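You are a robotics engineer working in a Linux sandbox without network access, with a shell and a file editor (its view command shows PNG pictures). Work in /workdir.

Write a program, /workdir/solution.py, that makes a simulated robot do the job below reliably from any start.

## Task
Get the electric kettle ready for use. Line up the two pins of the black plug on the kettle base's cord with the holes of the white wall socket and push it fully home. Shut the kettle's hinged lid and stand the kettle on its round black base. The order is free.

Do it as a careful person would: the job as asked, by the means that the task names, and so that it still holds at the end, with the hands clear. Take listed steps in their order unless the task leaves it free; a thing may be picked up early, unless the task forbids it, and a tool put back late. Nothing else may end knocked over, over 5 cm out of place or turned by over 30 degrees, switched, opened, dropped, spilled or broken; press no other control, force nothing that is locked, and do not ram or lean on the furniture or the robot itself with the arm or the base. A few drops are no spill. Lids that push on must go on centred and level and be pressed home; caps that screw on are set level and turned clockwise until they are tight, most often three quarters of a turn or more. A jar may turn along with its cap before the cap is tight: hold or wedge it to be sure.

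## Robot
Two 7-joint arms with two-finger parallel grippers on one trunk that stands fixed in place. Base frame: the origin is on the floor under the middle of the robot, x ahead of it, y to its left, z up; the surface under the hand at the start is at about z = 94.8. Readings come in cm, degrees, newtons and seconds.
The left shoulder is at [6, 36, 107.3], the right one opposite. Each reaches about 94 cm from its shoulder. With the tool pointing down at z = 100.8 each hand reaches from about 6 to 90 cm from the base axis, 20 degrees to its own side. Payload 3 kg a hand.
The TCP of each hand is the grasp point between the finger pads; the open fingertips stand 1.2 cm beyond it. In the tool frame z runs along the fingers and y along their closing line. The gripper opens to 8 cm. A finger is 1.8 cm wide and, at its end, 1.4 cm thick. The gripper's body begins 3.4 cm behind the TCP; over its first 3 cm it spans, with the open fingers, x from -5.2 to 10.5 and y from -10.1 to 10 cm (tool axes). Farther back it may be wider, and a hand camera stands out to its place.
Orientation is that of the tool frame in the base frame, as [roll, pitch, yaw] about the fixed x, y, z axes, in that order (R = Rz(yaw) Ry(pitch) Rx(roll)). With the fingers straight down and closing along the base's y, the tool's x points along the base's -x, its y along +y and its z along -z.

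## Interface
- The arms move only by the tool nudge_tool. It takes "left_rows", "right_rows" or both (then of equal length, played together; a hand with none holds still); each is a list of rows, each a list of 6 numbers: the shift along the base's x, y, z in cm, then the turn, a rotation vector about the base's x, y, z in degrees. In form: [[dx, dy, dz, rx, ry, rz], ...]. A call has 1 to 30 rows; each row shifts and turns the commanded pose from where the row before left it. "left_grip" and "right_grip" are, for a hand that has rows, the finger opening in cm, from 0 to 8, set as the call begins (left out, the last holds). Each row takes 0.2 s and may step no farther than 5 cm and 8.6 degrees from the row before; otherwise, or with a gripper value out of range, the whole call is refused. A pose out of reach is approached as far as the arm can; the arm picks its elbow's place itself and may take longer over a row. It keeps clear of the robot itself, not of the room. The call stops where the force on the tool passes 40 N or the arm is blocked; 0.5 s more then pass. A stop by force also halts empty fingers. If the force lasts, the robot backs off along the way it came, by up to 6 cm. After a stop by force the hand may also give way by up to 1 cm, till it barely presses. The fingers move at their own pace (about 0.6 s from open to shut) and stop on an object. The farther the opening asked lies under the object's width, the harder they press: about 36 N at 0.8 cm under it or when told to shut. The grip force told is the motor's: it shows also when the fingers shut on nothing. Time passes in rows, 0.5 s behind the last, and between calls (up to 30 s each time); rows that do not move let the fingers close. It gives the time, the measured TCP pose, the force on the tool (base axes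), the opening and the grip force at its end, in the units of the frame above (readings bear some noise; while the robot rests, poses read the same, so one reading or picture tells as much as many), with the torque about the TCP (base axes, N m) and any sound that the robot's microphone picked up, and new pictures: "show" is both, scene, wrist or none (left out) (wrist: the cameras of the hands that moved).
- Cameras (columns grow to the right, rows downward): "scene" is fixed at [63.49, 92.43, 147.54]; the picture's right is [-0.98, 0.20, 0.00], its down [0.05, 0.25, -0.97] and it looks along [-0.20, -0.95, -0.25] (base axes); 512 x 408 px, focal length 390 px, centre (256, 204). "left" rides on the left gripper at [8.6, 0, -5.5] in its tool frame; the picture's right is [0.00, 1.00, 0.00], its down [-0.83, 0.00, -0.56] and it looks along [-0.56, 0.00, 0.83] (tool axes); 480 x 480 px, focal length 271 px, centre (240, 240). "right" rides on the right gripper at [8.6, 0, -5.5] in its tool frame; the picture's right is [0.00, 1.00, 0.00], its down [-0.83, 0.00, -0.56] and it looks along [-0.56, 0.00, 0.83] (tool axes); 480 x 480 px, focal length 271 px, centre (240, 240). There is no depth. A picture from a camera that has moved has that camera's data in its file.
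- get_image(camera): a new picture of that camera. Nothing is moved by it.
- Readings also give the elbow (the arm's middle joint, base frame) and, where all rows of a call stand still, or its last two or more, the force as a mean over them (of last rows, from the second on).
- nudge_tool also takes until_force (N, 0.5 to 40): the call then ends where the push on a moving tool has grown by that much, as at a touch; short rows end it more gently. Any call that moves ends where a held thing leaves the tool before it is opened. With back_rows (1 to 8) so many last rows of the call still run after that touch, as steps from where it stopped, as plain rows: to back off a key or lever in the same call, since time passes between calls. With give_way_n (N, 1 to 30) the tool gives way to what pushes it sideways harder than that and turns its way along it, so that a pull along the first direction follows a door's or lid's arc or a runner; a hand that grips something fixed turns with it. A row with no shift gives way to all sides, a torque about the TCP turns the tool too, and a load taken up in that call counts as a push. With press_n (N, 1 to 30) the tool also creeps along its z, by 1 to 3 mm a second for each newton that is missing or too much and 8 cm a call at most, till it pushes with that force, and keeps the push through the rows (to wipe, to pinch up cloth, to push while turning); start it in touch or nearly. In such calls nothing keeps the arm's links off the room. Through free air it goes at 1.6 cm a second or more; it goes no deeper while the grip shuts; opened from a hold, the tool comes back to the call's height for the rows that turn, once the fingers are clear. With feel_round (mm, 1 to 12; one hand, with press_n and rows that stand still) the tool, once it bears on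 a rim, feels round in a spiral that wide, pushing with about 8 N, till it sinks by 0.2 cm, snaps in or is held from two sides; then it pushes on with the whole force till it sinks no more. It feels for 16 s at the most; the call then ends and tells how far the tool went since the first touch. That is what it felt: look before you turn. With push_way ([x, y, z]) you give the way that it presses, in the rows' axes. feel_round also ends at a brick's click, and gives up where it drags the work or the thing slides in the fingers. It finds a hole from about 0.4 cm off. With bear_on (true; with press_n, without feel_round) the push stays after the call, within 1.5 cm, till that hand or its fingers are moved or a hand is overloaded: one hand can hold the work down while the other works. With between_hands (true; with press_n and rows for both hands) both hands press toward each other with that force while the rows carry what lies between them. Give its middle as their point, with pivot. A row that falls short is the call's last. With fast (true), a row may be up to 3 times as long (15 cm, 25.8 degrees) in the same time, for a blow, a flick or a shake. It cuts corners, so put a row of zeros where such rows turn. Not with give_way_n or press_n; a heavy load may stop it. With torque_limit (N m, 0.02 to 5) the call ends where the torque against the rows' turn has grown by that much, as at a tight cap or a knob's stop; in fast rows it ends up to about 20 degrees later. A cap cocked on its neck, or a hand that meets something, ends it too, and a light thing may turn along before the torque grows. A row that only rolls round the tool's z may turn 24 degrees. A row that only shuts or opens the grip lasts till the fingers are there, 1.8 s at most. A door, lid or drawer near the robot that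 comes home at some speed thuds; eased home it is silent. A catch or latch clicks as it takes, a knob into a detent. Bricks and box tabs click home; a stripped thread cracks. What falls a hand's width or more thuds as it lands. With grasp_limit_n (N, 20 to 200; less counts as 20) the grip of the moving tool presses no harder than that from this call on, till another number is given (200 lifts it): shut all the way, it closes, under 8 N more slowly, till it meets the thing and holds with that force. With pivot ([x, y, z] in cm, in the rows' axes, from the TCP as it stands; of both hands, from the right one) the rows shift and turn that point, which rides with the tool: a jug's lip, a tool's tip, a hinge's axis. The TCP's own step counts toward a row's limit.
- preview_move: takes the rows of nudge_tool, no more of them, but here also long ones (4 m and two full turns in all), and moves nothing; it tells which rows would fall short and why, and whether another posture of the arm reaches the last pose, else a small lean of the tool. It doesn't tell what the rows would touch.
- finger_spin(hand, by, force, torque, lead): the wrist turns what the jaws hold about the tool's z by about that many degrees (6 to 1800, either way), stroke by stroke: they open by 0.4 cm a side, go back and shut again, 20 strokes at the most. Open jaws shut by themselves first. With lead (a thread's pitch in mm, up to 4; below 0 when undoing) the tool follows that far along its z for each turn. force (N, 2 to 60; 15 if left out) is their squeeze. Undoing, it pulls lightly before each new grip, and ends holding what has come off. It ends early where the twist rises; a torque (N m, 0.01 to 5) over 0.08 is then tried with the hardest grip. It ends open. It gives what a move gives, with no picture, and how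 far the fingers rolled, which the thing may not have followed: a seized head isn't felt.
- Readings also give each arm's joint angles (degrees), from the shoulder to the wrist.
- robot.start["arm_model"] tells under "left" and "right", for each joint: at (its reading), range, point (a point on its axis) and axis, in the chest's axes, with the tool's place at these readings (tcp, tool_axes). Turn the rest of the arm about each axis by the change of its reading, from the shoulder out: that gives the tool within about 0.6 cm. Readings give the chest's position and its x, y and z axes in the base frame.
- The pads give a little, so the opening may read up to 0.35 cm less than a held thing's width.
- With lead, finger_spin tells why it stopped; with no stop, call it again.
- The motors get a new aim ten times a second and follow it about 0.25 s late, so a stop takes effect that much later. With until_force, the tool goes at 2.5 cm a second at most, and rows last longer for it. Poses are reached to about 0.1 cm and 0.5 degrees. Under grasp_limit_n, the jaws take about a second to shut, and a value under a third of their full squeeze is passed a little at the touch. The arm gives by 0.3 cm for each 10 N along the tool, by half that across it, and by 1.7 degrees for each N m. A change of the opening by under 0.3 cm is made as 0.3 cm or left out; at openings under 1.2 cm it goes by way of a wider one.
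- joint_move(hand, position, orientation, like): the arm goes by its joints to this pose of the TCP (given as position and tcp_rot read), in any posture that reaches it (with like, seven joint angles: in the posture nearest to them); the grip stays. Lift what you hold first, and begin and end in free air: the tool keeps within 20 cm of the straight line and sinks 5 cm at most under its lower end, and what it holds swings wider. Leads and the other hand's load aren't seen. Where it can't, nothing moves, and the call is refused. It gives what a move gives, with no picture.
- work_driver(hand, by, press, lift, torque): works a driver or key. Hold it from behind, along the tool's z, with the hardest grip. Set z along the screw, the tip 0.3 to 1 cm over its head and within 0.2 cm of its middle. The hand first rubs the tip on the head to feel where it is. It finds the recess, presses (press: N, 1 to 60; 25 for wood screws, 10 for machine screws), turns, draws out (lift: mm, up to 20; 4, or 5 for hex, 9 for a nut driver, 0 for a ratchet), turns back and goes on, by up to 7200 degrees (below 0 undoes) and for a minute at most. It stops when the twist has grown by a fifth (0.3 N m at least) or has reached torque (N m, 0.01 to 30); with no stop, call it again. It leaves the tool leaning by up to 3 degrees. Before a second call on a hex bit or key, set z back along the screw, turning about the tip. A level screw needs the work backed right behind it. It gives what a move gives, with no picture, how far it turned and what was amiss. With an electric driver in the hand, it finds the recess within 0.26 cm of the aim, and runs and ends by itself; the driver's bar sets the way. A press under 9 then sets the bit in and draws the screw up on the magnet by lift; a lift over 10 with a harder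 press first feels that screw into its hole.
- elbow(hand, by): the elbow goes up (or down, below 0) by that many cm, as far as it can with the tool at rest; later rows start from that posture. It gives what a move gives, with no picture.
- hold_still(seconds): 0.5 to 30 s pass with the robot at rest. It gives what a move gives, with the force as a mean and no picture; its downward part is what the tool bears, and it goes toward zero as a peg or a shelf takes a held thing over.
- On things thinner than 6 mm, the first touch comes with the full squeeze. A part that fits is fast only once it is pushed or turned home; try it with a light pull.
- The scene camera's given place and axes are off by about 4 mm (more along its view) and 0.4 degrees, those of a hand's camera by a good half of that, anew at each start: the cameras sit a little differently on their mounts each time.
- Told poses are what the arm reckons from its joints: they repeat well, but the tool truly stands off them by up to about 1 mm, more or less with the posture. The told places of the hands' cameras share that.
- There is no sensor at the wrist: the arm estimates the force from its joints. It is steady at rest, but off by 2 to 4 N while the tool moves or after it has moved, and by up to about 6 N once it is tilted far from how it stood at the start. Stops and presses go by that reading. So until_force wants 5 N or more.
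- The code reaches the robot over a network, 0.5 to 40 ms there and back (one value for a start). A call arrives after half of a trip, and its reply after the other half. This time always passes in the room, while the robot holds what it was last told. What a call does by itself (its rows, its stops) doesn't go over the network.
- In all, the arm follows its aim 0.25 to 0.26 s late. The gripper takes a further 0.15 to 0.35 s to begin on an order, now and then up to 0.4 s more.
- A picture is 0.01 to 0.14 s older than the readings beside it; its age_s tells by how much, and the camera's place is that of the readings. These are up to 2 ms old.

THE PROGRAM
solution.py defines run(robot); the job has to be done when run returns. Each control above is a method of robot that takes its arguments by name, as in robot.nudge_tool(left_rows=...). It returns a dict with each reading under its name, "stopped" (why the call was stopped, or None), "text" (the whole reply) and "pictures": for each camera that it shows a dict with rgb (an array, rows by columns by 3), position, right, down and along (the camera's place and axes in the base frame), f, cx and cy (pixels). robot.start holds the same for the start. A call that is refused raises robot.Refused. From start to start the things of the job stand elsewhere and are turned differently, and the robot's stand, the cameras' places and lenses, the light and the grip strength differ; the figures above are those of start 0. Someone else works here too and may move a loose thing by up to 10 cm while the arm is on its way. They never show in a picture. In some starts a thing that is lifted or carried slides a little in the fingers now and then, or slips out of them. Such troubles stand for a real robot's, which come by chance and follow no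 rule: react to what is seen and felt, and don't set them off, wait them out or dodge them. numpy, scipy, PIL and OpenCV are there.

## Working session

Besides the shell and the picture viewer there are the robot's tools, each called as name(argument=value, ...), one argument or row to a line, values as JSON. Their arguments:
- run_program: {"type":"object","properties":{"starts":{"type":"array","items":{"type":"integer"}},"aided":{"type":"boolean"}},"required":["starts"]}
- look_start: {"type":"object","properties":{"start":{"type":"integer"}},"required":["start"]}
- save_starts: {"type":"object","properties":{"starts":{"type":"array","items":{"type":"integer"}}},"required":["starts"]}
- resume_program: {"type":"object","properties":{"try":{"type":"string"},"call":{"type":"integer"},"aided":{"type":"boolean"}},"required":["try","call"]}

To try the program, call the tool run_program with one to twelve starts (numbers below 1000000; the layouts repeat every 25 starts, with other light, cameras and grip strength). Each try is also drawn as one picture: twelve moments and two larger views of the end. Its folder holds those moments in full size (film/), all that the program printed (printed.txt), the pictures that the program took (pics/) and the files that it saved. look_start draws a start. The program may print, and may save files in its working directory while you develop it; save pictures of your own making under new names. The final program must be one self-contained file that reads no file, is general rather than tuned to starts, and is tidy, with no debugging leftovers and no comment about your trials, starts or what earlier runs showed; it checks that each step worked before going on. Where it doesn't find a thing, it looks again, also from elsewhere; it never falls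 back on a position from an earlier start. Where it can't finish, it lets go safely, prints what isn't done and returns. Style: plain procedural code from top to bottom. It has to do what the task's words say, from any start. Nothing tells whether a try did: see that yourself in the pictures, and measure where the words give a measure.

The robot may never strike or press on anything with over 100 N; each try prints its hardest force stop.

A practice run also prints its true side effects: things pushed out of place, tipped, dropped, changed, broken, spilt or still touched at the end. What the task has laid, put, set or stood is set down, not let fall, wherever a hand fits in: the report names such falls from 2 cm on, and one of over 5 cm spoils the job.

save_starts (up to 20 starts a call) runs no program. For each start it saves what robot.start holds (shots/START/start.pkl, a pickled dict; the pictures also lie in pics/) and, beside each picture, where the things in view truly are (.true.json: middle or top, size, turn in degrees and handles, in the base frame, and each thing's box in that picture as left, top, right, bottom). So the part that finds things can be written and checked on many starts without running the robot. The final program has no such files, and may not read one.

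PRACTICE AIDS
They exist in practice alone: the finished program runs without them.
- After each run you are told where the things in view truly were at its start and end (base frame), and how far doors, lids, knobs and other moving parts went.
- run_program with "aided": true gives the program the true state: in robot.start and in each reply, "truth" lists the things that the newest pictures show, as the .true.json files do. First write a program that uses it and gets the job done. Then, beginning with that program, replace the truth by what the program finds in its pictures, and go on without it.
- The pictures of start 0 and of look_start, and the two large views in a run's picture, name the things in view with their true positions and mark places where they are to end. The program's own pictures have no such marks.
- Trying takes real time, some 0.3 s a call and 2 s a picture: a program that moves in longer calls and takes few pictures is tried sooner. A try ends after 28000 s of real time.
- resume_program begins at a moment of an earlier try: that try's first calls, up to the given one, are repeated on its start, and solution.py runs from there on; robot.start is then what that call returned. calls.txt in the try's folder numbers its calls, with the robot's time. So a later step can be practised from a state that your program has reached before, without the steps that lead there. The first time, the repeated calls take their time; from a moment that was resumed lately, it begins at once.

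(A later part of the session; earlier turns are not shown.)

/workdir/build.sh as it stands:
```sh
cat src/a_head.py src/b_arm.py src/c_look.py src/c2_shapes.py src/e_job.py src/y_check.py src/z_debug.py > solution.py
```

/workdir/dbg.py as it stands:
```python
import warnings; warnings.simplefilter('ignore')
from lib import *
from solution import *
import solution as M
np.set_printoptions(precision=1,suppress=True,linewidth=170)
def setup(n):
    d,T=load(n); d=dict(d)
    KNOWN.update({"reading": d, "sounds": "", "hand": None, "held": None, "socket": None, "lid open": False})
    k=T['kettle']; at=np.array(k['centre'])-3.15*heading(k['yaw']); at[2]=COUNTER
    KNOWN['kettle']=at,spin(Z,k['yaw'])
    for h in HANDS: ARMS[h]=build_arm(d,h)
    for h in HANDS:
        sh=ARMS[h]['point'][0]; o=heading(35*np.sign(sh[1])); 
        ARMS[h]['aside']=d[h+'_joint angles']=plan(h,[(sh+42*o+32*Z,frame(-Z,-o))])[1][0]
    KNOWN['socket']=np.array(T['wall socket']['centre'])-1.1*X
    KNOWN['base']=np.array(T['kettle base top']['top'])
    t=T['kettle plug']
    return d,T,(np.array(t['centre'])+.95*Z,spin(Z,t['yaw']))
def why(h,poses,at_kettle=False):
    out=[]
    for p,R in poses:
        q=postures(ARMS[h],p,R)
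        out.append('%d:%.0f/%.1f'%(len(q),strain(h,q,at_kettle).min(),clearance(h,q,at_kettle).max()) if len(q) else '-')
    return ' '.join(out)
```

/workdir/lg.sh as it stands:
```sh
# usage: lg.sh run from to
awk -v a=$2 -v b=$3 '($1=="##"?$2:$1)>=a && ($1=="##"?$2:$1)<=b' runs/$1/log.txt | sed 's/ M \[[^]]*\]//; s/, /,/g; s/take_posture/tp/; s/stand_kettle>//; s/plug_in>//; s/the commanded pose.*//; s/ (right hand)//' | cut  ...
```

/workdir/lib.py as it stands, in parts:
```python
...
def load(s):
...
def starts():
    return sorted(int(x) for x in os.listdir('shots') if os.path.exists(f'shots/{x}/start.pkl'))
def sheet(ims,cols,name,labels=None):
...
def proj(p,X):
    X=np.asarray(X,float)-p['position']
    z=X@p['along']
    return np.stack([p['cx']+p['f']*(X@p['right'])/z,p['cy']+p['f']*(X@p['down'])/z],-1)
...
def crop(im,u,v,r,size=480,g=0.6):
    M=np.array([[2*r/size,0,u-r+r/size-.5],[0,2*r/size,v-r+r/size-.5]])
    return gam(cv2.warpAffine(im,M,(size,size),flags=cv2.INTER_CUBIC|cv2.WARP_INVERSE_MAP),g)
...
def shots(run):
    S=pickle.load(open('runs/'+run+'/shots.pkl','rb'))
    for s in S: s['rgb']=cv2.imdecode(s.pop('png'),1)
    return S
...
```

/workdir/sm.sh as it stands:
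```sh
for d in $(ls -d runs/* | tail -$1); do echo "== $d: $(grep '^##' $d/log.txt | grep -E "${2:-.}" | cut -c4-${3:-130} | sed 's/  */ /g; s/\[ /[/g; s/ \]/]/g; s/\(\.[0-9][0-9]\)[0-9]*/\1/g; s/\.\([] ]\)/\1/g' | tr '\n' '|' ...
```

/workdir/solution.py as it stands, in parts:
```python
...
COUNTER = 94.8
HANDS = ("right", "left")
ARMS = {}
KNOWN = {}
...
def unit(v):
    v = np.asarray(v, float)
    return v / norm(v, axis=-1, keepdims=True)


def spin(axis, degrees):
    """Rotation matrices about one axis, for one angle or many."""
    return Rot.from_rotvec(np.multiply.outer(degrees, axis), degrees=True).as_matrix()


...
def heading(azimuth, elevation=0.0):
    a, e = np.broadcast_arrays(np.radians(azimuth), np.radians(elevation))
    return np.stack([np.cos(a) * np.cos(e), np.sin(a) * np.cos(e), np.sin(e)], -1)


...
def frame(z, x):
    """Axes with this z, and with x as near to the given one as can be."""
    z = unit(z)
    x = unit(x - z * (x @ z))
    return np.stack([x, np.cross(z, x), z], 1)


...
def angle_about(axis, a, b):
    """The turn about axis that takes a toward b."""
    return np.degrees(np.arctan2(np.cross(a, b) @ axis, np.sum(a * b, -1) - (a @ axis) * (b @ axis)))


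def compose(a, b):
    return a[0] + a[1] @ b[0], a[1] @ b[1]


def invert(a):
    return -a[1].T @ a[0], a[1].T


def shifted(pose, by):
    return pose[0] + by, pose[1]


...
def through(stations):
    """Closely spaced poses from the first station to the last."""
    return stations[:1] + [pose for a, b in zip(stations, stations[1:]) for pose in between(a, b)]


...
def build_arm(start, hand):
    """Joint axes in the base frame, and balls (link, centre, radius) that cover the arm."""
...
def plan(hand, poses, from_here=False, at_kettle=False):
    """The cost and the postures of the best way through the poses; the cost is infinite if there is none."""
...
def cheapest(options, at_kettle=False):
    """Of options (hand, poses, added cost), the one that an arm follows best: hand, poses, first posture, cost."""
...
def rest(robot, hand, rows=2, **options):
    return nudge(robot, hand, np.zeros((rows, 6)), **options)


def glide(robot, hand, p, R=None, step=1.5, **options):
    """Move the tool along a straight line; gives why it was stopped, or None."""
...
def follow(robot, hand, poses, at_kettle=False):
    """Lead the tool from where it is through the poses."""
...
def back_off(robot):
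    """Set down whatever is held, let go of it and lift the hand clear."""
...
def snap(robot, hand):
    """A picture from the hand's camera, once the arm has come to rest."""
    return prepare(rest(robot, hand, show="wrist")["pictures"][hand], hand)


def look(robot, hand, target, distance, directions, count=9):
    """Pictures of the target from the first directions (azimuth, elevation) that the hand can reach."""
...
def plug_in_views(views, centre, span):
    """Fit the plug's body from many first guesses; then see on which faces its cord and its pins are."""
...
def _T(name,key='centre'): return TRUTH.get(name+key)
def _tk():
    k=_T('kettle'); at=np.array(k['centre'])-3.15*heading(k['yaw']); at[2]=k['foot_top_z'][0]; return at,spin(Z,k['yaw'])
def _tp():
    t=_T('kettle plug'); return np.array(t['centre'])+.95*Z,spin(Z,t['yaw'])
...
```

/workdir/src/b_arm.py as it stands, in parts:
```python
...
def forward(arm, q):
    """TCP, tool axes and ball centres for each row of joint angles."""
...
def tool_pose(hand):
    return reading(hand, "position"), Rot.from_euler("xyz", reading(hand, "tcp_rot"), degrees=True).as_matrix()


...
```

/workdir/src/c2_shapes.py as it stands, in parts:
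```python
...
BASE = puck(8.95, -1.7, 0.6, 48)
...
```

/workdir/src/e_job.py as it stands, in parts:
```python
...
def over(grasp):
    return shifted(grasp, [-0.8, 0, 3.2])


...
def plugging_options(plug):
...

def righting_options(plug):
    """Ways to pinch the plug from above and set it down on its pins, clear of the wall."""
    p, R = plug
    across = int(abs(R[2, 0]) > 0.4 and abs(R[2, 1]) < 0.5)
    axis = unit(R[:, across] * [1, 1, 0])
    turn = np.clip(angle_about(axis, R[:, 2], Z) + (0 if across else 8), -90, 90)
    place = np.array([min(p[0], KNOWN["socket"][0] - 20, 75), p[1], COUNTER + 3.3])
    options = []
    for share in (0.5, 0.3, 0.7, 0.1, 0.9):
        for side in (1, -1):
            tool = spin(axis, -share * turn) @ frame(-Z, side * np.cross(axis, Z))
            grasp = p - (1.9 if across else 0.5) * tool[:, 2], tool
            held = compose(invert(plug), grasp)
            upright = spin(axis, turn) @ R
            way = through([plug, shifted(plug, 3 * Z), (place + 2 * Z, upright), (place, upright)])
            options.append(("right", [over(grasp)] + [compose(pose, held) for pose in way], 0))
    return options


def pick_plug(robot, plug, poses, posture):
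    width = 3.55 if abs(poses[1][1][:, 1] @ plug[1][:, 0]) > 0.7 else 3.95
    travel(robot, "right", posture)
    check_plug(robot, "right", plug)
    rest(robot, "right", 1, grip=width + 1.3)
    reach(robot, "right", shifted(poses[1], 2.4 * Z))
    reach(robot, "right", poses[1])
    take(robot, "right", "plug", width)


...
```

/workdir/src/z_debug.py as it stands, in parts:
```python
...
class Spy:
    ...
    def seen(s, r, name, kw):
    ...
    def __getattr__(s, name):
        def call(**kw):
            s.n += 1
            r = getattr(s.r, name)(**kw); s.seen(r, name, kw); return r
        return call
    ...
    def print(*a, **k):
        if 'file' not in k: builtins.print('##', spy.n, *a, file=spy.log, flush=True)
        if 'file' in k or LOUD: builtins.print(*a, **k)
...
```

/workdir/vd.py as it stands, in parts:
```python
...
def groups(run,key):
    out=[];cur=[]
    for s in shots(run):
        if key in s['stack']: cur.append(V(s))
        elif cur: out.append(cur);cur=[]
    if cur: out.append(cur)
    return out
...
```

View /workdir/v/a.png

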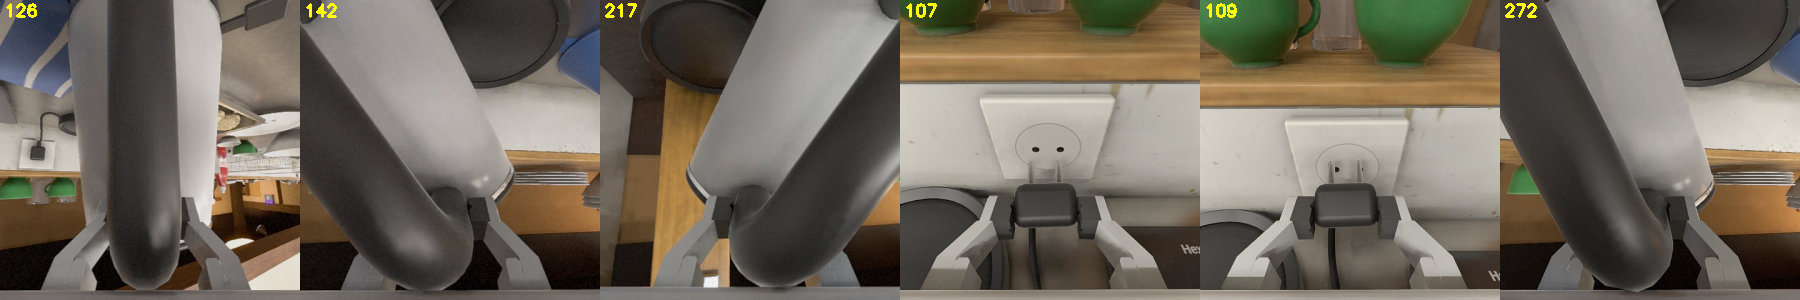

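```bash
cd /workdir && sh lg.sh 010_start19 56 68 200 | sed 's/ttle\[.*//'; grep -n -i "refus\|no way" runs/010_start19/calls.txt | head -3 | cut -c1-400;  sed -n 213,215p runs/010_start19/calls.txt | cut -c1-300; sh lg.sh 010_start5 177 179 120; sed -n 179,181p runs/010_start5/calls.txt | cut -c1-300;  python3 -c "
from lib import *
ims=[];L=[]
for s in shots('010_start19'):
    if s['n'] in (48,50,52,54,56,81,83,85,87,89): u=proj(s,s['truth']['kettle plugcentre']['centre']); ims.append(crop(s['rgb'],u[0],u[1],170,320,.7)); L.append(s['n'])
    if s['n'] in (46,78,111,144,173,224,281): print(s['n'],s['truth']['dish clothcentre']['centre'])
sheet(ims,5,'v/a.png',L)
"
```

```text
56 112.8 pick_plug>check_plug>snap r [76.65,-29.71,101.84] [33,30,-39,96,54,57,-90] F [-2.2,3.1,2.4] w 7.99   plug[78.0,-28.1,96.8]/43.0/58 
## 56 check_plug 0.6188875198364258 [-0.24  0.55  0.56]
57 114.0 pick_plug r [76.65,-29.71,101.84] [33,30,-39,96,54,57,-90] F [-2.2,3.0,2.4] w 5.21   plug[78.0,-28.1,96.8]/43.0/58 
58 115.1 pick_plug>reach>glide r [77.39,-29.79,101.2] [32,32,-38,94,55,57,-90] F [-2.1,2.5,2.8] w 5.21   plug[78.0,-28.1,96.8]/43.0/58 
59 116.8 pick_plug>reach>glide r [77.49,-29.72,98.64] [31,34,-37,95,57,55,-91] F [-1.4,3.0,2.3] w 5.21   plug[78.0,-28.1,96.8]/43.0/58 
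60 118.4 pick_plug>take r [77.47,-29.75,98.66] [31,34,-37,95,57,55,-91] F [-2.0,2.9,4.2] w 4.06   plug[78.1,-28.2,96.8]/52.0/59 
61 119.2 follow>tp r [77.45,-29.67,101.7] [33,32,-40,94,55,58,-89] F [0.1,2.5,-2.8] w 4.06   plug[78.1,-28.1,99.8]/52.0/59 
62 120.2 follow>tp r [76.99,-29.42,101.89] [38,36,-46,88,43,64,-79] F [-0.4,2.4,0.9] w 4.06   plug[77.3,-28.3,99.7]/54.0/45 
63 121.2 follow>tp r [76.46,-28.98,101.99] [42,42,-51,80,33,73,-71] F [-1.1,0.6,2.4] w 4.06   plug[76.5,-28.3,99.6]/55.0/31 
64 122.2 follow>tp r [75.97,-28.56,101.93] [43,50,-56,69,27,85,-66] F [0.0,0.6,1.0] w 4.06   plug[75.7,-28.5,99.4]/55.0/17 
65 123.3 follow>tp r [75.46,-28.18,101.81] [40,58,-56,55,19,98,-63] F [0.8,-0.1,2.8] w 4.06   plug[74.9,-28.6,99.4]/56.0/7 
66 125.3 glide r [75.45,-28.19,99.75] [41,59,-55,58,20,95,-63] F [-1.4,-1.1,3.1] w 4.06   plug[74.9,-28.6,97.4]/56.0/7 
## 66 TROUBLE plug_in the plug had to be set down anew
67 126.4 back_off>release r [75.45,-28.19,99.76] [41,59,-55,58,19,95,-63] F [-0.5,-0.8,2.8] w 5.25   plug[74.5,-28.7,97.0]/48.0/48 
68 129.9 back_off>glide r [76.36,-26.06,105.76] [27,66,-52,24,22,114,-59] F [0.1,0.4,0.7] w 5.25   plug[74.5,-28.7,97.0]/48.0/48 
213 358.5 s nudge_tool
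214 360.9 s joint_move
215 362.8 s joint_move
177 299.3 find_kettle>look>travel>travel>tp r [40.48,-59.94,139.26] [-16,-17,-14,87,-4,108,4] F [0.0,-2.0,-1.2] w 8.0   
178 301.4 find_kettle>look>travel>tp l [64.17,30.48,135.49] [7,10,-13,67,28,103,41] F [-0.7,0.9,0.4] w 8.0   plug[93.8,-
## 179 TROUBLE stand_kettle it found no way there; nothing moved
179 302.1 s nudge_tool
180 305.2 s joint_move
181 307.6 s joint_move
46 [63.2, -32.2, 94.9]
78 [63.2, -32.2, 94.9]
111 [63.2, -32.2, 94.9]
144 [63.2, -32.2, 94.9]
173 [63.3, -32.1, 94.9]
224 [63.3, -32.1, 94.9]
281 [70.4, -24.6, 94.9]
```

View /workdir/v/a.png

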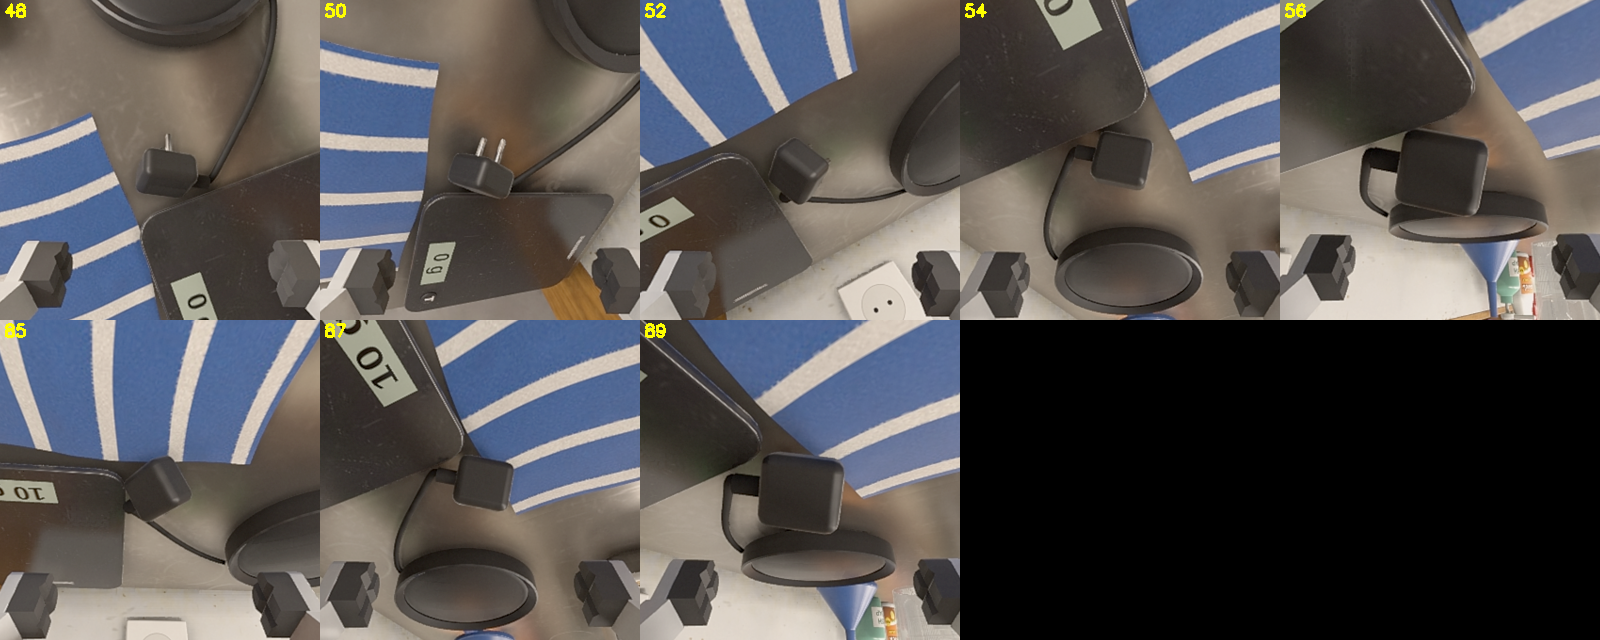

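```bash
cd /workdir && python3 - <<'E'
s=open('src/z_debug.py').read()
s=s.replace('''            r = getattr(s.r, name)(**kw); s.seen(r, name, kw); return r''','''            try: r = getattr(s.r, name)(**kw)
            except s.Refused:
                s.n -= 1; print('REFUSED', {k: np.round(v, 1).tolist() for k, v in kw.items() if k in ('position', 'like')}); raise
            s.seen(r, name, kw); return r''')
open('src/z_debug.py','w').write(s)
s=open('src/e_job.py').read()
a=s.index('def righting_options');b=s.index('def pick_plug')
s=s[:a]+'''def righting_options(plug):
    """Ways to pinch the plug from above and set it down on its pins, its cord running toward the base."""
    p, R = plug
    across = int(abs(R[2, 0]) > 0.4 and abs(R[2, 1]) < 0.5)
    axis = unit(R[:, across] * [1, 1, 0])
    turn = np.clip(angle_about(axis, R[:, 2], Z) + (0 if across else 8), -90, 90)
    upright = spin(axis, turn) @ R
    place = np.array([min(p[0], KNOWN["socket"][0] - 17, 77), p[1], COUNTER + 3.3])
    swing = angle_about(Z, upright[:, 1], place - KNOWN["base"])
    options = []
    for part in (1, 0.6, 0):
        for share in (0.5, 0.3, 0.7, 0.1, 0.9):
            for side in (1, -1):
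                tool = spin(axis, -share * turn) @ frame(-Z, side * np.cross(axis, Z))
                grasp = p - (1.9 if across else 0.5) * tool[:, 2], tool
                held = compose(invert(plug), grasp)
                down = place, spin(Z, part * swing) @ upright
                way = through([plug, shifted(plug, 3 * Z), shifted(down, 2 * Z), down])
                options.append(("right", [over(grasp)] + [compose(pose, held) for pose in way], 500 * (1 - part)))
    return options


'''+s[b:]
open('src/e_job.py','w').write(s)
E
cat > src/x_init.py <<'E'

def init(robot,hand='right'):
    warnings.filterwarnings("ignore", "Gimbal lock")
    KNOWN.update({"reading": robot.start, "sounds": "", "hand": hand, "held": None, "socket": None, "lid open": False})
    d=pickle.load(open('/workdir/shots/%d/start.pkl'%START,'rb')) if 'arm_model' not in robot.start else robot.start
    KNOWN['kettle']=(np.array([30,5,COUNTER]),np.eye(3))
    for h in HANDS: ARMS[h]=build_arm(d,h)
    for h in HANDS:
        sh=ARMS[h]['point'][0]; o=heading(35*np.sign(sh[1])); 
        ARMS[h]['aside']=plan(h,[(sh+42*o+32*Z,frame(-Z,-o))])[1][0]
    rest(robot,hand,1,show='both')
    KNOWN['kettle']=_tk(); KNOWN['socket']=np.array(_T('wall socket')['centre'])-1.1*X; KNOWN['base']=np.array(_T('kettle base','top')['top'])
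E
sh build.sh; cat src/x_init.py >> solution.py; cat >> solution.py <<'E'
START=19
def MAIN(robot):
    init(robot); hand='right'
    for k in range(3):
        place=_tp()[0]
        rest(robot,hand,1,grip=8)
        views = look(robot, "right", place, 19, [(190, 88), (130, 50), (185, 42), (245, 50)])
        score, plug = plug_in_views(views, place, (5, 5))
        print('direct',cheapest(plugging_options(plug))[3],_T('kettle base','top'))
        _, poses, posture, c = cheapest(righting_options(plug)); print('cost',c)
        pick_plug(robot, plug, poses, posture)
        follow(robot, hand, poses[2:-1])
        glide(robot, hand, *poses[-1], step=0.3, until_force=8)
        print(_T('kettle plug')['yaw'],_T('kettle plug')['tilt'])
        back_off(robot)
        print(_T('kettle plug')['yaw'],_T('kettle plug')['tilt'])
E
```

```text
(no output)
```

resume_program(
  try="010_start19",
  call=46,
  aided=true,
)

```text
start 19: the program ran to its end; ended at 102 s after 6 calls; force stops 0; side effects: none; picture: runs/011_start19/film.png
truly, at the start (base frame, cm): kettle plug middle [78.0, -28.1, 96.8], turned 43.0 degrees; wall socket middle [100.2, -26.5, 103.6], turned -90.0 degrees; kettle lid middle [35.0, 12.3, 120.4], turned to 81.8 degrees (shut 0.0, open 82.0); kettle middle [36.0, 10.3, 104.6], turned 115.0 degrees; kettle base top [85.1, -10.6, 96.5], turned -94.0 degrees; kettle switch middle [43.7, 16.6, 97.0], turned to 0.0 degrees (shut 0.0, open 14.0)
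truly, at the end (base frame, cm): kettle plug middle [78.0, -28.1, 96.8], turned 43.0 degrees; wall socket middle [100.2, -26.5, 103.6], turned -90.0 degrees; kettle lid middle [37.1, 7.8, 114.7], turned to -0.0 degrees (shut 0.0, open 82.0); kettle middle [36.0, 10.3, 104.6], turned 115.0 degrees; kettle base top [85.1, -10.6, 96.5], turned -94.0 degrees; kettle base cord middle [86.6, -24.9, 95.9]; dish cloth middle [63.2, -32.2, 94.9], its own corners [[52.8, -21.3, 95.1], [52.2, -42.0, 94.9], [73.1, -42.7, 94.9], [73.6, -22.0, 94.9]], 100% lying open; kettle base middle [85.1, -10.6, 95.9], turned -94.0 degrees; kitchen scale middle [85.0, -40.0, 95.7], turned -90.0 degrees; kitchen scale tare button middle [76.4, -45.5, 96.7], slid to -0.0 (shut 0.0, open 0.2); breaded croquette middle [61.5, -8.0, 96.2]; breaded croquette middle [62.4, -2.6, 96.2]; steel pan middle [61.5, 0.0, 96.8], turned -90.0 degrees; breaded croquette middle [61.6, 2.7, 96.2]; teacup middle [107.0, -19.5, 113.1], turned -50.0 degrees; teacup middle [107.0, -32.0, 113.1], turned -40.0 degrees
truly, parts that move: kettle lid turns from 0 (shut) to 82 (open) degrees: 81.8 at the start, -0 to 81.8 on the way, -0 at the end; kettle switch turns from 0 (shut) to 14 (open) degrees: 0 at the start, 0 to 0 on the way, 0 at the end; kitchen scale tare button slides from 0 (shut) to 2 (open) mm: -0 at the start, -0 to -0 on the way, -0 at the end
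CRASH
```

```bash
cd /workdir && sh sm.sh 1; ls runs | tail -2; tail -5 runs/$(ls runs | tail -1)/log.txt | cut -c1-200
```

```text
== runs/011_start19: 5 REFUSED {'position': [77.1, -20.8, 105.1], 'like': [-18.9, 34.2, 49.4, 94.0, -79.7, 67.9, -92.0]}|5 Traceback (most recent call last):|
010_start5
011_start19
           ~~~~~~~~~~~~^^
Refused: it found no way there; nothing moved
```

```bash
cd /workdir && sh lg.sh 011_start19 0 5 130 | head -8; python3 -c "
from dbg import *
import re
setup(19)
L=[l for l in open('runs/011_start19/log.txt') if l.startswith('5 ')][0]
q0=np.array(eval(re.findall(r'\[[^]]*\]',L)[1]),float); q1=np.array([-18.9, 34.2, 49.4, 94.0, -79.7, 67.9, -92.0])
print(forward(ARMS['right'],np.linspace(q0,q1,7))[0]); print(ARMS['right']['range'].T)
"
```

```text
0 90.4  r [76.4,-20.55,127.86] [25,19,-25,75,43,70,102] F [-1.6,1.7,1.5] w 7.99   plug[78.0,-28.1,96.8]/43.0/58 ttle[36.0,10.3,104
1 91.2 MAIN>init r [76.4,-20.55,127.86] [25,19,-25,74,43,70,102] F [-1.6,1.7,1.5] w 7.99   plug[78.0,-28.1,96.8]/43.0/58 ttle[36.0
2 91.9 MAIN r [76.4,-20.55,127.86] [25,19,-25,74,43,70,102] F [-1.5,1.7,1.5] w 7.99   plug[78.0,-28.1,96.8]/43.0/58 ttle[36.0,10.3
3 97.8 MAIN>look>travel>tp r [73.85,-26.78,107.25] [-55,34,75,109,-74,49,-104] F [-2.4,1.0,0.3] w 7.99   plug[78.0,-28.1,96.8]/43.
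4 98.8 MAIN>look>snap r [73.85,-26.77,107.26] [-55,34,75,109,-74,49,-104] F [-2.6,1.2,0.3] w 7.99   plug[78.0,-28.1,96.8]/43.0/58 
5 102.4 MAIN>look>travel>tp r [75.83,-24.04,105.11] [27,45,-12,60,-31,94,-15] F [1.5,0.6,2.1] w 7.99   plug[78.0,-28.1,96.8]/43.0/
## 5 REFUSED {'position': [77.1,-20.8,105.1],'like': [-18.9,34.2,49.4,94.0,-79.7,67.9,-92.0]}
## 5 Traceback (most recent call last):
[[ 75.9 -24.8 104.8]
 [ 76.5 -26.8 102.3]
 [ 77.  -27.6 100.8]
 [ 77.4 -27.2 100.3]
 [ 77.7 -25.8 100.9]
 [ 77.6 -23.6 102.5]
 [ 77.1 -20.7 105.1]]
[[-164.  -99. -164.    6. -164.  -33. -209.]
 [ 164.   99.  164.  174.  164.  179.  119.]]
```

```bash
cd /workdir && sh lg.sh 010_start19 45 56 120 | grep tp; python3 - <<'E'
import re,glob,numpy as np
for f in sorted(glob.glob('runs/0[01]*/log.txt')):
    prev={}
    for l in open(f):
        if l.startswith('#') or '[' not in l or not l[0].isdigit(): continue
        h=l[l.index('[')-2]; q=np.array(eval(re.findall(r'\[[^]]*\]',l)[1]))
        if h in prev and np.any(np.abs(q-prev[h])>np.array([35,35,35,45,60,60,100])+25): print(f[5:-8],l.split()[0],l.split()[2][-50:],prev[h],q)
        prev[h]=q
E
```

```text
45 89.5 find_plug>survey>look>travel>tp r [76.41,-20.53,127.83] [25,19,-25,74,43,70,102] F [-1.5,1.6,1.3] w 7.99   plug[
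47 96.5 find_plug>look>travel>tp r [76.31,-31.96,107.34] [16,24,-24,93,50,63,82] F [-0.8,3.1,2.0] w 7.99   plug[78.0,-28
49 99.5 find_plug>look>travel>tp r [74.17,-26.6,107.42] [31,17,-25,104,12,43,74] F [-0.7,-1.1,1.5] w 7.99   plug[78.0,-2
51 103.3 find_plug>look>travel>tp r [73.34,-30.54,106.77] [18,16,-18,104,30,48,1] F [-0.5,1.9,1.2] w 7.99   plug[78.0,-2
53 107.1 find_plug>look>travel>tp r [76.67,-30.91,107.72] [10,28,-10,80,10,71,-66] F [-1.5,3.0,0.7] w 7.99   plug[78.0,-
55 111.9 pick_plug>travel>tp r [76.66,-29.72,101.85] [33,30,-39,96,55,57,-90] F [-2.2,3.1,2.4] w 7.99   plug[78.0,-28.1,
011_start19 3 MAIN>look>travel>take_posture [ 25  19 -25  74  43  70 102] [ -55   34   75  109  -74   49 -104]
011_start19 5 MAIN>look>travel>take_posture [ -55   34   75  109  -74   49 -104] [ 27  45 -12  60 -31  94 -15]
```

```bash
cd /workdir && python3 -c "
from lib import *
d,T=load(19); print(d['arm_model']['right']['tool_axes'],d['right_tcp_rot'],d['arm_model']['right']['at'],d['right_joint angles'])"
sed -i "s/ if 'arm_model' not in robot.start else robot.start//; s#d=pickle.load.*#d=dict(robot.start,left_tcp_rot=[180,0,180],right_tcp_rot=[180,0,180])#" src/x_init.py solution.py; grep -n "d=dict(robot.start" solution.py
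```

```text
[[-1.0, 0.0, -0.0001], [0.0, 1.0, -0.0003], [0.0001, -0.0003, -1.0]] [-180.0, 0.0, -180.0] [23.64, -17.98, 5.51, 80.23, 1.9, 117.66, 29.77] [23.6, -18.0, 5.5, 80.2, 1.9, 117.7, 29.8]
1090:    d=dict(robot.start,left_tcp_rot=[180,0,180],right_tcp_rot=[180,0,180])
```

resume_program(
  try="010_start19",
  call=46,
  aided=true,
)

```text
start 19: the program ran to its end; ended at 155 s after 44 calls; force stops 0; side effects: kettle base plug is still touched; picture: runs/012_start19/film.png
truly, at the start (base frame, cm): kettle plug middle [78.0, -28.1, 96.8], turned 43.0 degrees; wall socket middle [100.2, -26.5, 103.6], turned -90.0 degrees; kettle lid middle [35.0, 12.3, 120.4], turned to 81.8 degrees (shut 0.0, open 82.0); kettle middle [36.0, 10.3, 104.6], turned 115.0 degrees; kettle base top [85.1, -10.6, 96.5], turned -94.0 degrees; kettle switch middle [43.7, 16.6, 97.0], turned to 0.0 degrees (shut 0.0, open 14.0)
truly, at the end (base frame, cm): kettle plug middle [75.0, -28.4, 96.9], turned 126.0 degrees; wall socket middle [100.2, -26.5, 103.6], turned -90.0 degrees; kettle middle [36.0, 10.3, 104.6], turned 115.0 degrees; kettle base top [84.5, -10.2, 96.5], turned -100.0 degrees; kettle base cord middle [83.9, -23.5, 96.9]; dish cloth middle [63.2, -32.2, 94.9], its own corners [[52.7, -21.3, 95.1], [52.2, -42.0, 94.9], [73.1, -42.6, 94.9], [73.6, -22.0, 94.9]], 100% lying open; kitchen scale middle [85.0, -40.0, 95.7], turned -90.0 degrees; kitchen scale tare button middle [76.4, -45.5, 96.7], slid to -0.0 (shut 0.0, open 0.2); kettle base middle [84.5, -10.2, 95.9], turned -100.0 degrees; breaded croquette middle [61.5, -8.0, 96.2]; breaded croquette middle [62.4, -2.6, 96.2]; steel pan middle [61.5, 0.0, 96.8], turned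 -90.0 degrees; teacup middle [107.0, -32.0, 113.1], turned -40.0 degrees; breaded croquette middle [61.6, 2.7, 96.2]; teacup middle [107.0, -19.5, 113.1], turned -50.0 degrees; breaded croquette middle [60.7, 8.0, 96.2]
truly, parts that move: kettle lid turns from 0 (shut) to 82 (open) degrees: 81.8 at the start, -0 to 81.8 on the way, -0 at the end; kettle switch turns from 0 (shut) to 14 (open) degrees: 0 at the start, 0 to 0 on the way, 0 at the end; kitchen scale tare button slides from 0 (shut) to 2 (open) mm: -0 at the start, -0 to -0 on the way, -0 at the end
CRASH
```

```bash
cd /workdir && sh sm.sh 1;  tail -3 runs/$(ls runs | tail -1)/log.txt | cut -c1-200
```

```text
== runs/012_start19: 10 E plug 0.52 [-0.1 -0.9 -0.7] [18 -55 10] 58|10 direct inf {'name': 'kettle base', 'top': [85.1, -10.6, 96.5], 'size': [2.0, 2.0], 'yaw': -94.0}|10 cost 13.65|12 check_plug 0.75 [-0.23 0.57 0.45]|26 164.0 3|28 125.0 53|38 E plug 0.64 [0.1 -0.7 -0.4] [-27 -47 -12] 53|38 direct inf {'name': 'kettle base', 'top': [84.5, -10.2, 96.5], 'size': [2.0, 2.0], 'yaw': -100.0}|38 cost 10.86|41 check_plug 0.87 [-0.38 0.16 0.2]|44 Traceback (most recent call last):|
    raise Trouble("something is in the fingers' way")
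<run_path>.Trouble: something is in the fingers' way
```

```bash
cd /workdir && sh build.sh; cat src/x_init.py >> solution.py; python3 - <<'E'
s=open('solution.py').read()
s=s.replace('''    swing = angle_about(Z, upright[:, 1], place - KNOWN["base"])
''','''    place[:2]=TRIAL[:2]; swing = angle_about(Z, upright[:, 0], heading(TRIAL[2]))
''')
s+='''
def MAIN(robot):
    global TRIAL
    init(robot); hand='right'
    for TRIAL in ((82,-25,50),(80,-26,-20),(78,-26,-90),(78,-26,-150),(80,-25,100)):
      for k in range(2):
       try:
        place=_tp()[0]
        rest(robot,hand,1,grip=8)
        views = look(robot, "right", place, 19, [(190, 88), (150, 42), (235, 45)])
        score, plug = plug_in_views(views, place, (5, 5))
        _, poses, posture, c = cheapest(righting_options(plug)); print('cost',c)
        pick_plug(robot, plug, poses, posture)
        follow(robot, hand, poses[2:-1])
        glide(robot, hand, *poses[-1], step=0.3, until_force=8)
        snap(robot,hand)
        print('HELD',_T('kettle plug')['yaw'],_T('kettle plug')['tilt'])
        back_off(robot)
        print('FREE',_T('kettle plug')['yaw'],_T('kettle plug')['tilt']); break
       except Exception as e: print('FAIL',e); back_off(robot)
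'''
open('solution.py','w').write(s)
E
```

```text
(no output)
```

resume_program(
  try="010_start19",
  call=46,
  aided=true,
)

```text
start 19: the program ran to its end; ended at 303 s after 140 calls; force stops 0; side effects: none; picture: runs/013_start19/film.png
truly, at the start (base frame, cm): kettle plug middle [78.0, -28.1, 96.8], turned 43.0 degrees; wall socket middle [100.2, -26.5, 103.6], turned -90.0 degrees; kettle lid middle [35.0, 12.3, 120.4], turned to 81.8 degrees (shut 0.0, open 82.0); kettle middle [36.0, 10.3, 104.6], turned 115.0 degrees; kettle base top [85.1, -10.6, 96.5], turned -94.0 degrees; kettle switch middle [43.7, 16.6, 97.0], turned to 0.0 degrees (shut 0.0, open 14.0)
truly, at the end (base frame, cm): kettle plug middle [77.4, -25.7, 96.9], turned -70.0 degrees; wall socket middle [100.2, -26.5, 103.6], turned -90.0 degrees; kettle lid middle [37.1, 7.8, 114.7], turned to -0.0 degrees (shut 0.0, open 82.0); kettle middle [36.0, 10.3, 104.6], turned 115.0 degrees; kettle base top [83.7, -12.3, 96.5], turned -115.0 degrees; kettle base cord middle [80.5, -26.5, 95.3]; dish cloth middle [63.2, -32.2, 94.9], its own corners [[52.8, -21.3, 95.1], [52.2, -42.0, 94.9], [73.1, -42.7, 94.9], [73.6, -22.0, 94.9]], 100% lying open; kettle base middle [83.7, -12.3, 95.9], turned -115.0 degrees; kitchen scale middle [85.0, -40.0, 95.7], turned -90.0 degrees; kitchen scale tare button middle [76.4, -45.5, 96.7], slid to -0.0 (shut 0.0, open 0.2); breaded croquette middle [61.5, -8.0, 96.2]; breaded croquette middle [62.4, -2.6, 96.2]; teacup middle [107.0, -32.0, 113.1], turned -40.0 degrees; steel pan middle [61.5, 0.0, 96.8], turned -90.0 degrees; teacup middle [107.0, -19.5, 113.1], turned -50.0 degrees; breaded croquette middle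 [61.6, 2.7, 96.2]
truly, parts that move: kettle lid turns from 0 (shut) to 82 (open) degrees: 81.8 at the start, -0 to 81.8 on the way, -0 at the end; kettle switch turns from 0 (shut) to 14 (open) degrees: 0 at the start, 0 to 0 on the way, 0 at the end; kitchen scale tare button slides from 0 (shut) to 2 (open) mm: -0 at the start, -0 to -0 on the way, -0 at the end
```

```bash
cd /workdir && sh sm.sh 1 'HELD|FREE|FAIL|E plug'; python3 -c "
from lib import *
S=shots('013_start19')
S=[s for s in S if s['cam']=='right' and (s['along'][2]<-.98 or s['stack']==['MAIN','snap'])][1:13]
sheet([crop(s['rgb'],240,240,240,300,.7) for s in S],6,'v/a.png',[s['n'] for s in S])"
```

```text
== runs/013_start19: 9 E plug 0.44 [0 -0.8 -0.6] [4 -27 4] 58|21 HELD 48.0 29|23 FREE 42.0 58|31 E plug 0.46 [-0.2 -0.8 -0.5] [24 -58 6] 58|46 HELD 58.0 5|48 FREE 45.0 55|57 E plug 0.38 [0.1 -1.1 -0.2] [5 -43 3] 55|76 HELD -90.0 20|78 FREE -38.0 55|86 E plug 0.55 [-0.7 0.1 -0.4] [17 -47 10] 55|105 HELD -150.0 11|107 FREE -74.0 47|115 E plug 0.48 [-0.7 0.4 -0.1] [25 19 22] 47|122 FAIL the plug is not between the fingers|132 E plug 0.46 [-0.5 0.4 -0.4] [26 13 25] 47|138 FAIL the plug is not between the fingers|
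```

View /workdir/v/a.png

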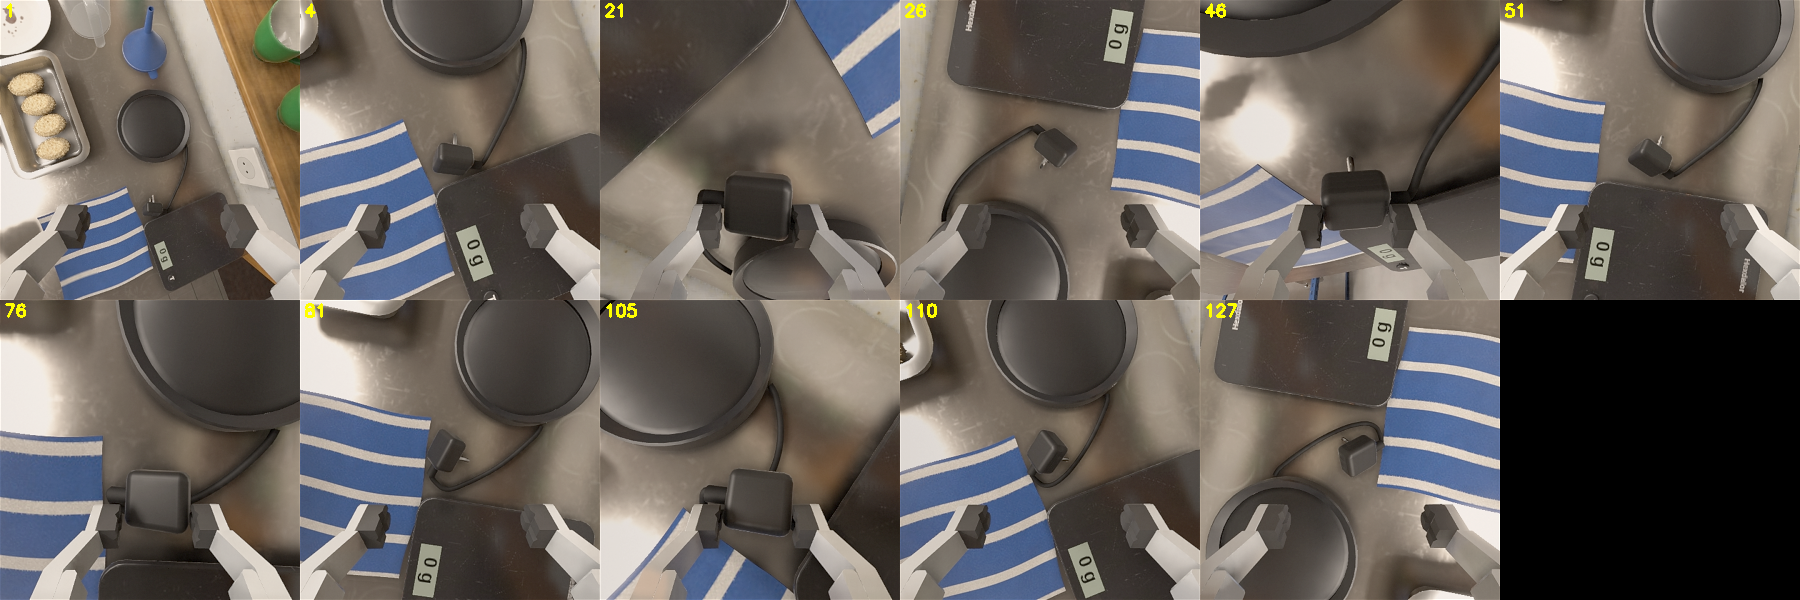

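```bash
cd /workdir && sh build.sh; python3 -c "
from vd import *
ims=[]
for key,k in (('survey',0),('find_base',0)):
    vs=groups('010_start0',key)[k]; t=np.array(vs[-1]['truth']['kettle basetop']['top']); print(t)
    ims+=[over(v,BASE[::3],(t,np.eye(3)),14,400) for v in vs]
v=groups('010_start19','find_base')[0][2]; ims.append(over(v,None,(np.array(v['truth']['kettle basetop']['top']),np.eye(3)),11,400))
sheet(ims,4,'v/a.png')
"
```

```text
[ 78.8 -33.   98.3]
[ 81.3 -34.7  98.3]
```

View /workdir/v/a.png

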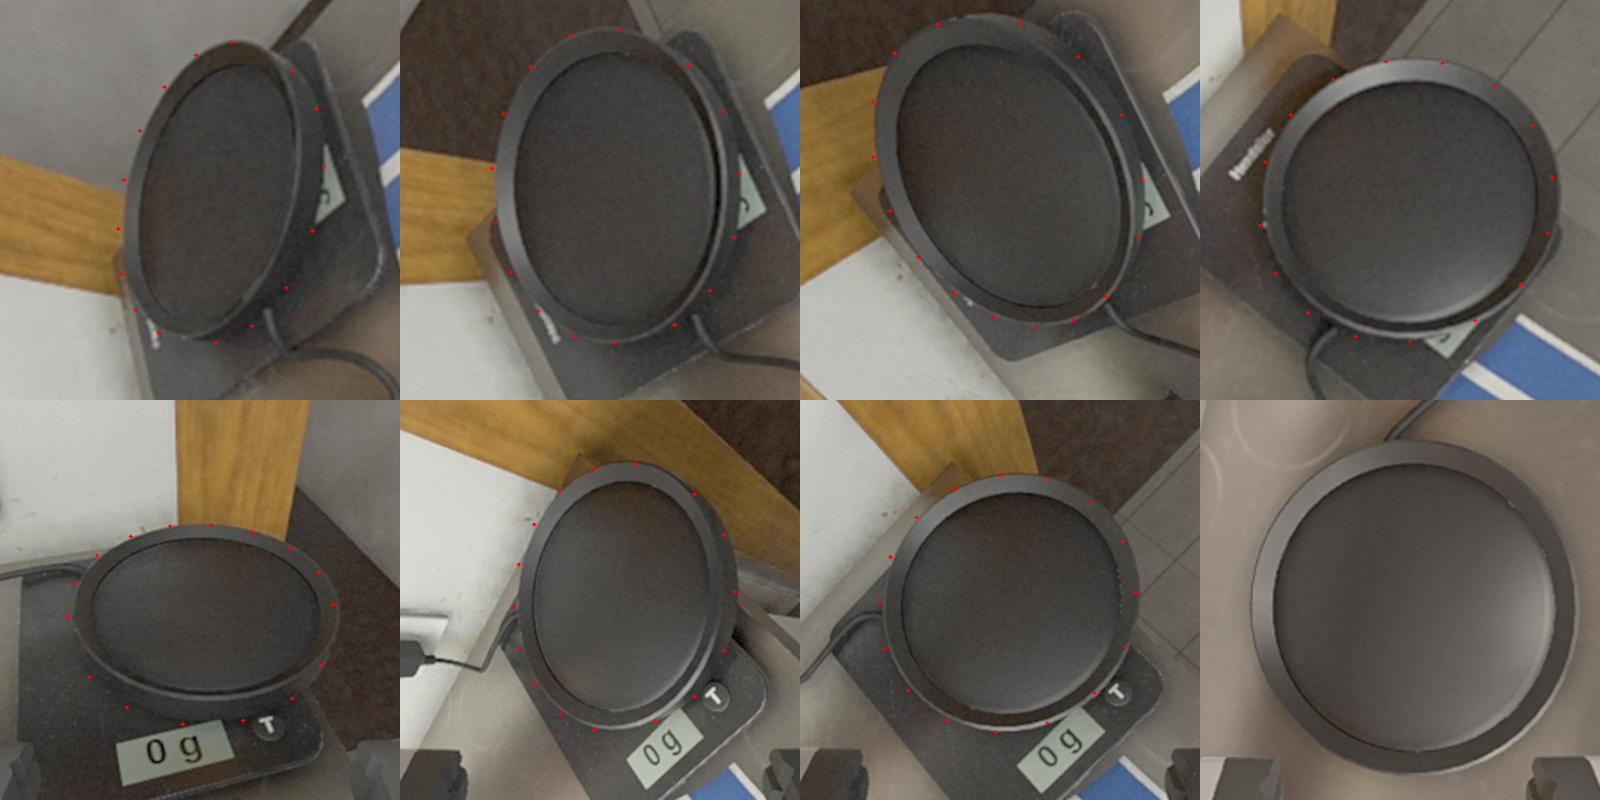

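```bash
cd /workdir && python3 -c "
from vd import *
A=[];ims=[];st=[]
for s in starts():
    d,T=load(s); KNOWN['reading']=d
    for h in HANDS:
        p,R=tool_pose(h); c=d['pictures'][h]; A.append([*(c['position']-p)@R,*np.array(c['along'])@R,c['f'],c['cx'],c['cy'],d[h+'_grip_width']]); st.append(c['rgb'])
np.set_printoptions(precision=4)
print(np.mean(A,0),np.std(A,0))
for s in (0,1,5,19):
    d,T=load(s); ims.append(crop(d['pictures']['right']['rgb'],90,370,90,400,.8))
for s in (0,1,5,19):
    d,T=load(s); ims.append(crop(d['pictures']['right']['rgb'],390,370,90,400,.8))
sheet(ims,4,'v/a.png')
"
```

```text
[  8.5659  -0.0052  -5.4374  -0.5624   0.0001   0.8269 271.4    240.     240.       7.9985] [0.0587 0.0533 0.0252 0.0008 0.0011 0.0005 0.     0.     0.     0.0077]
```

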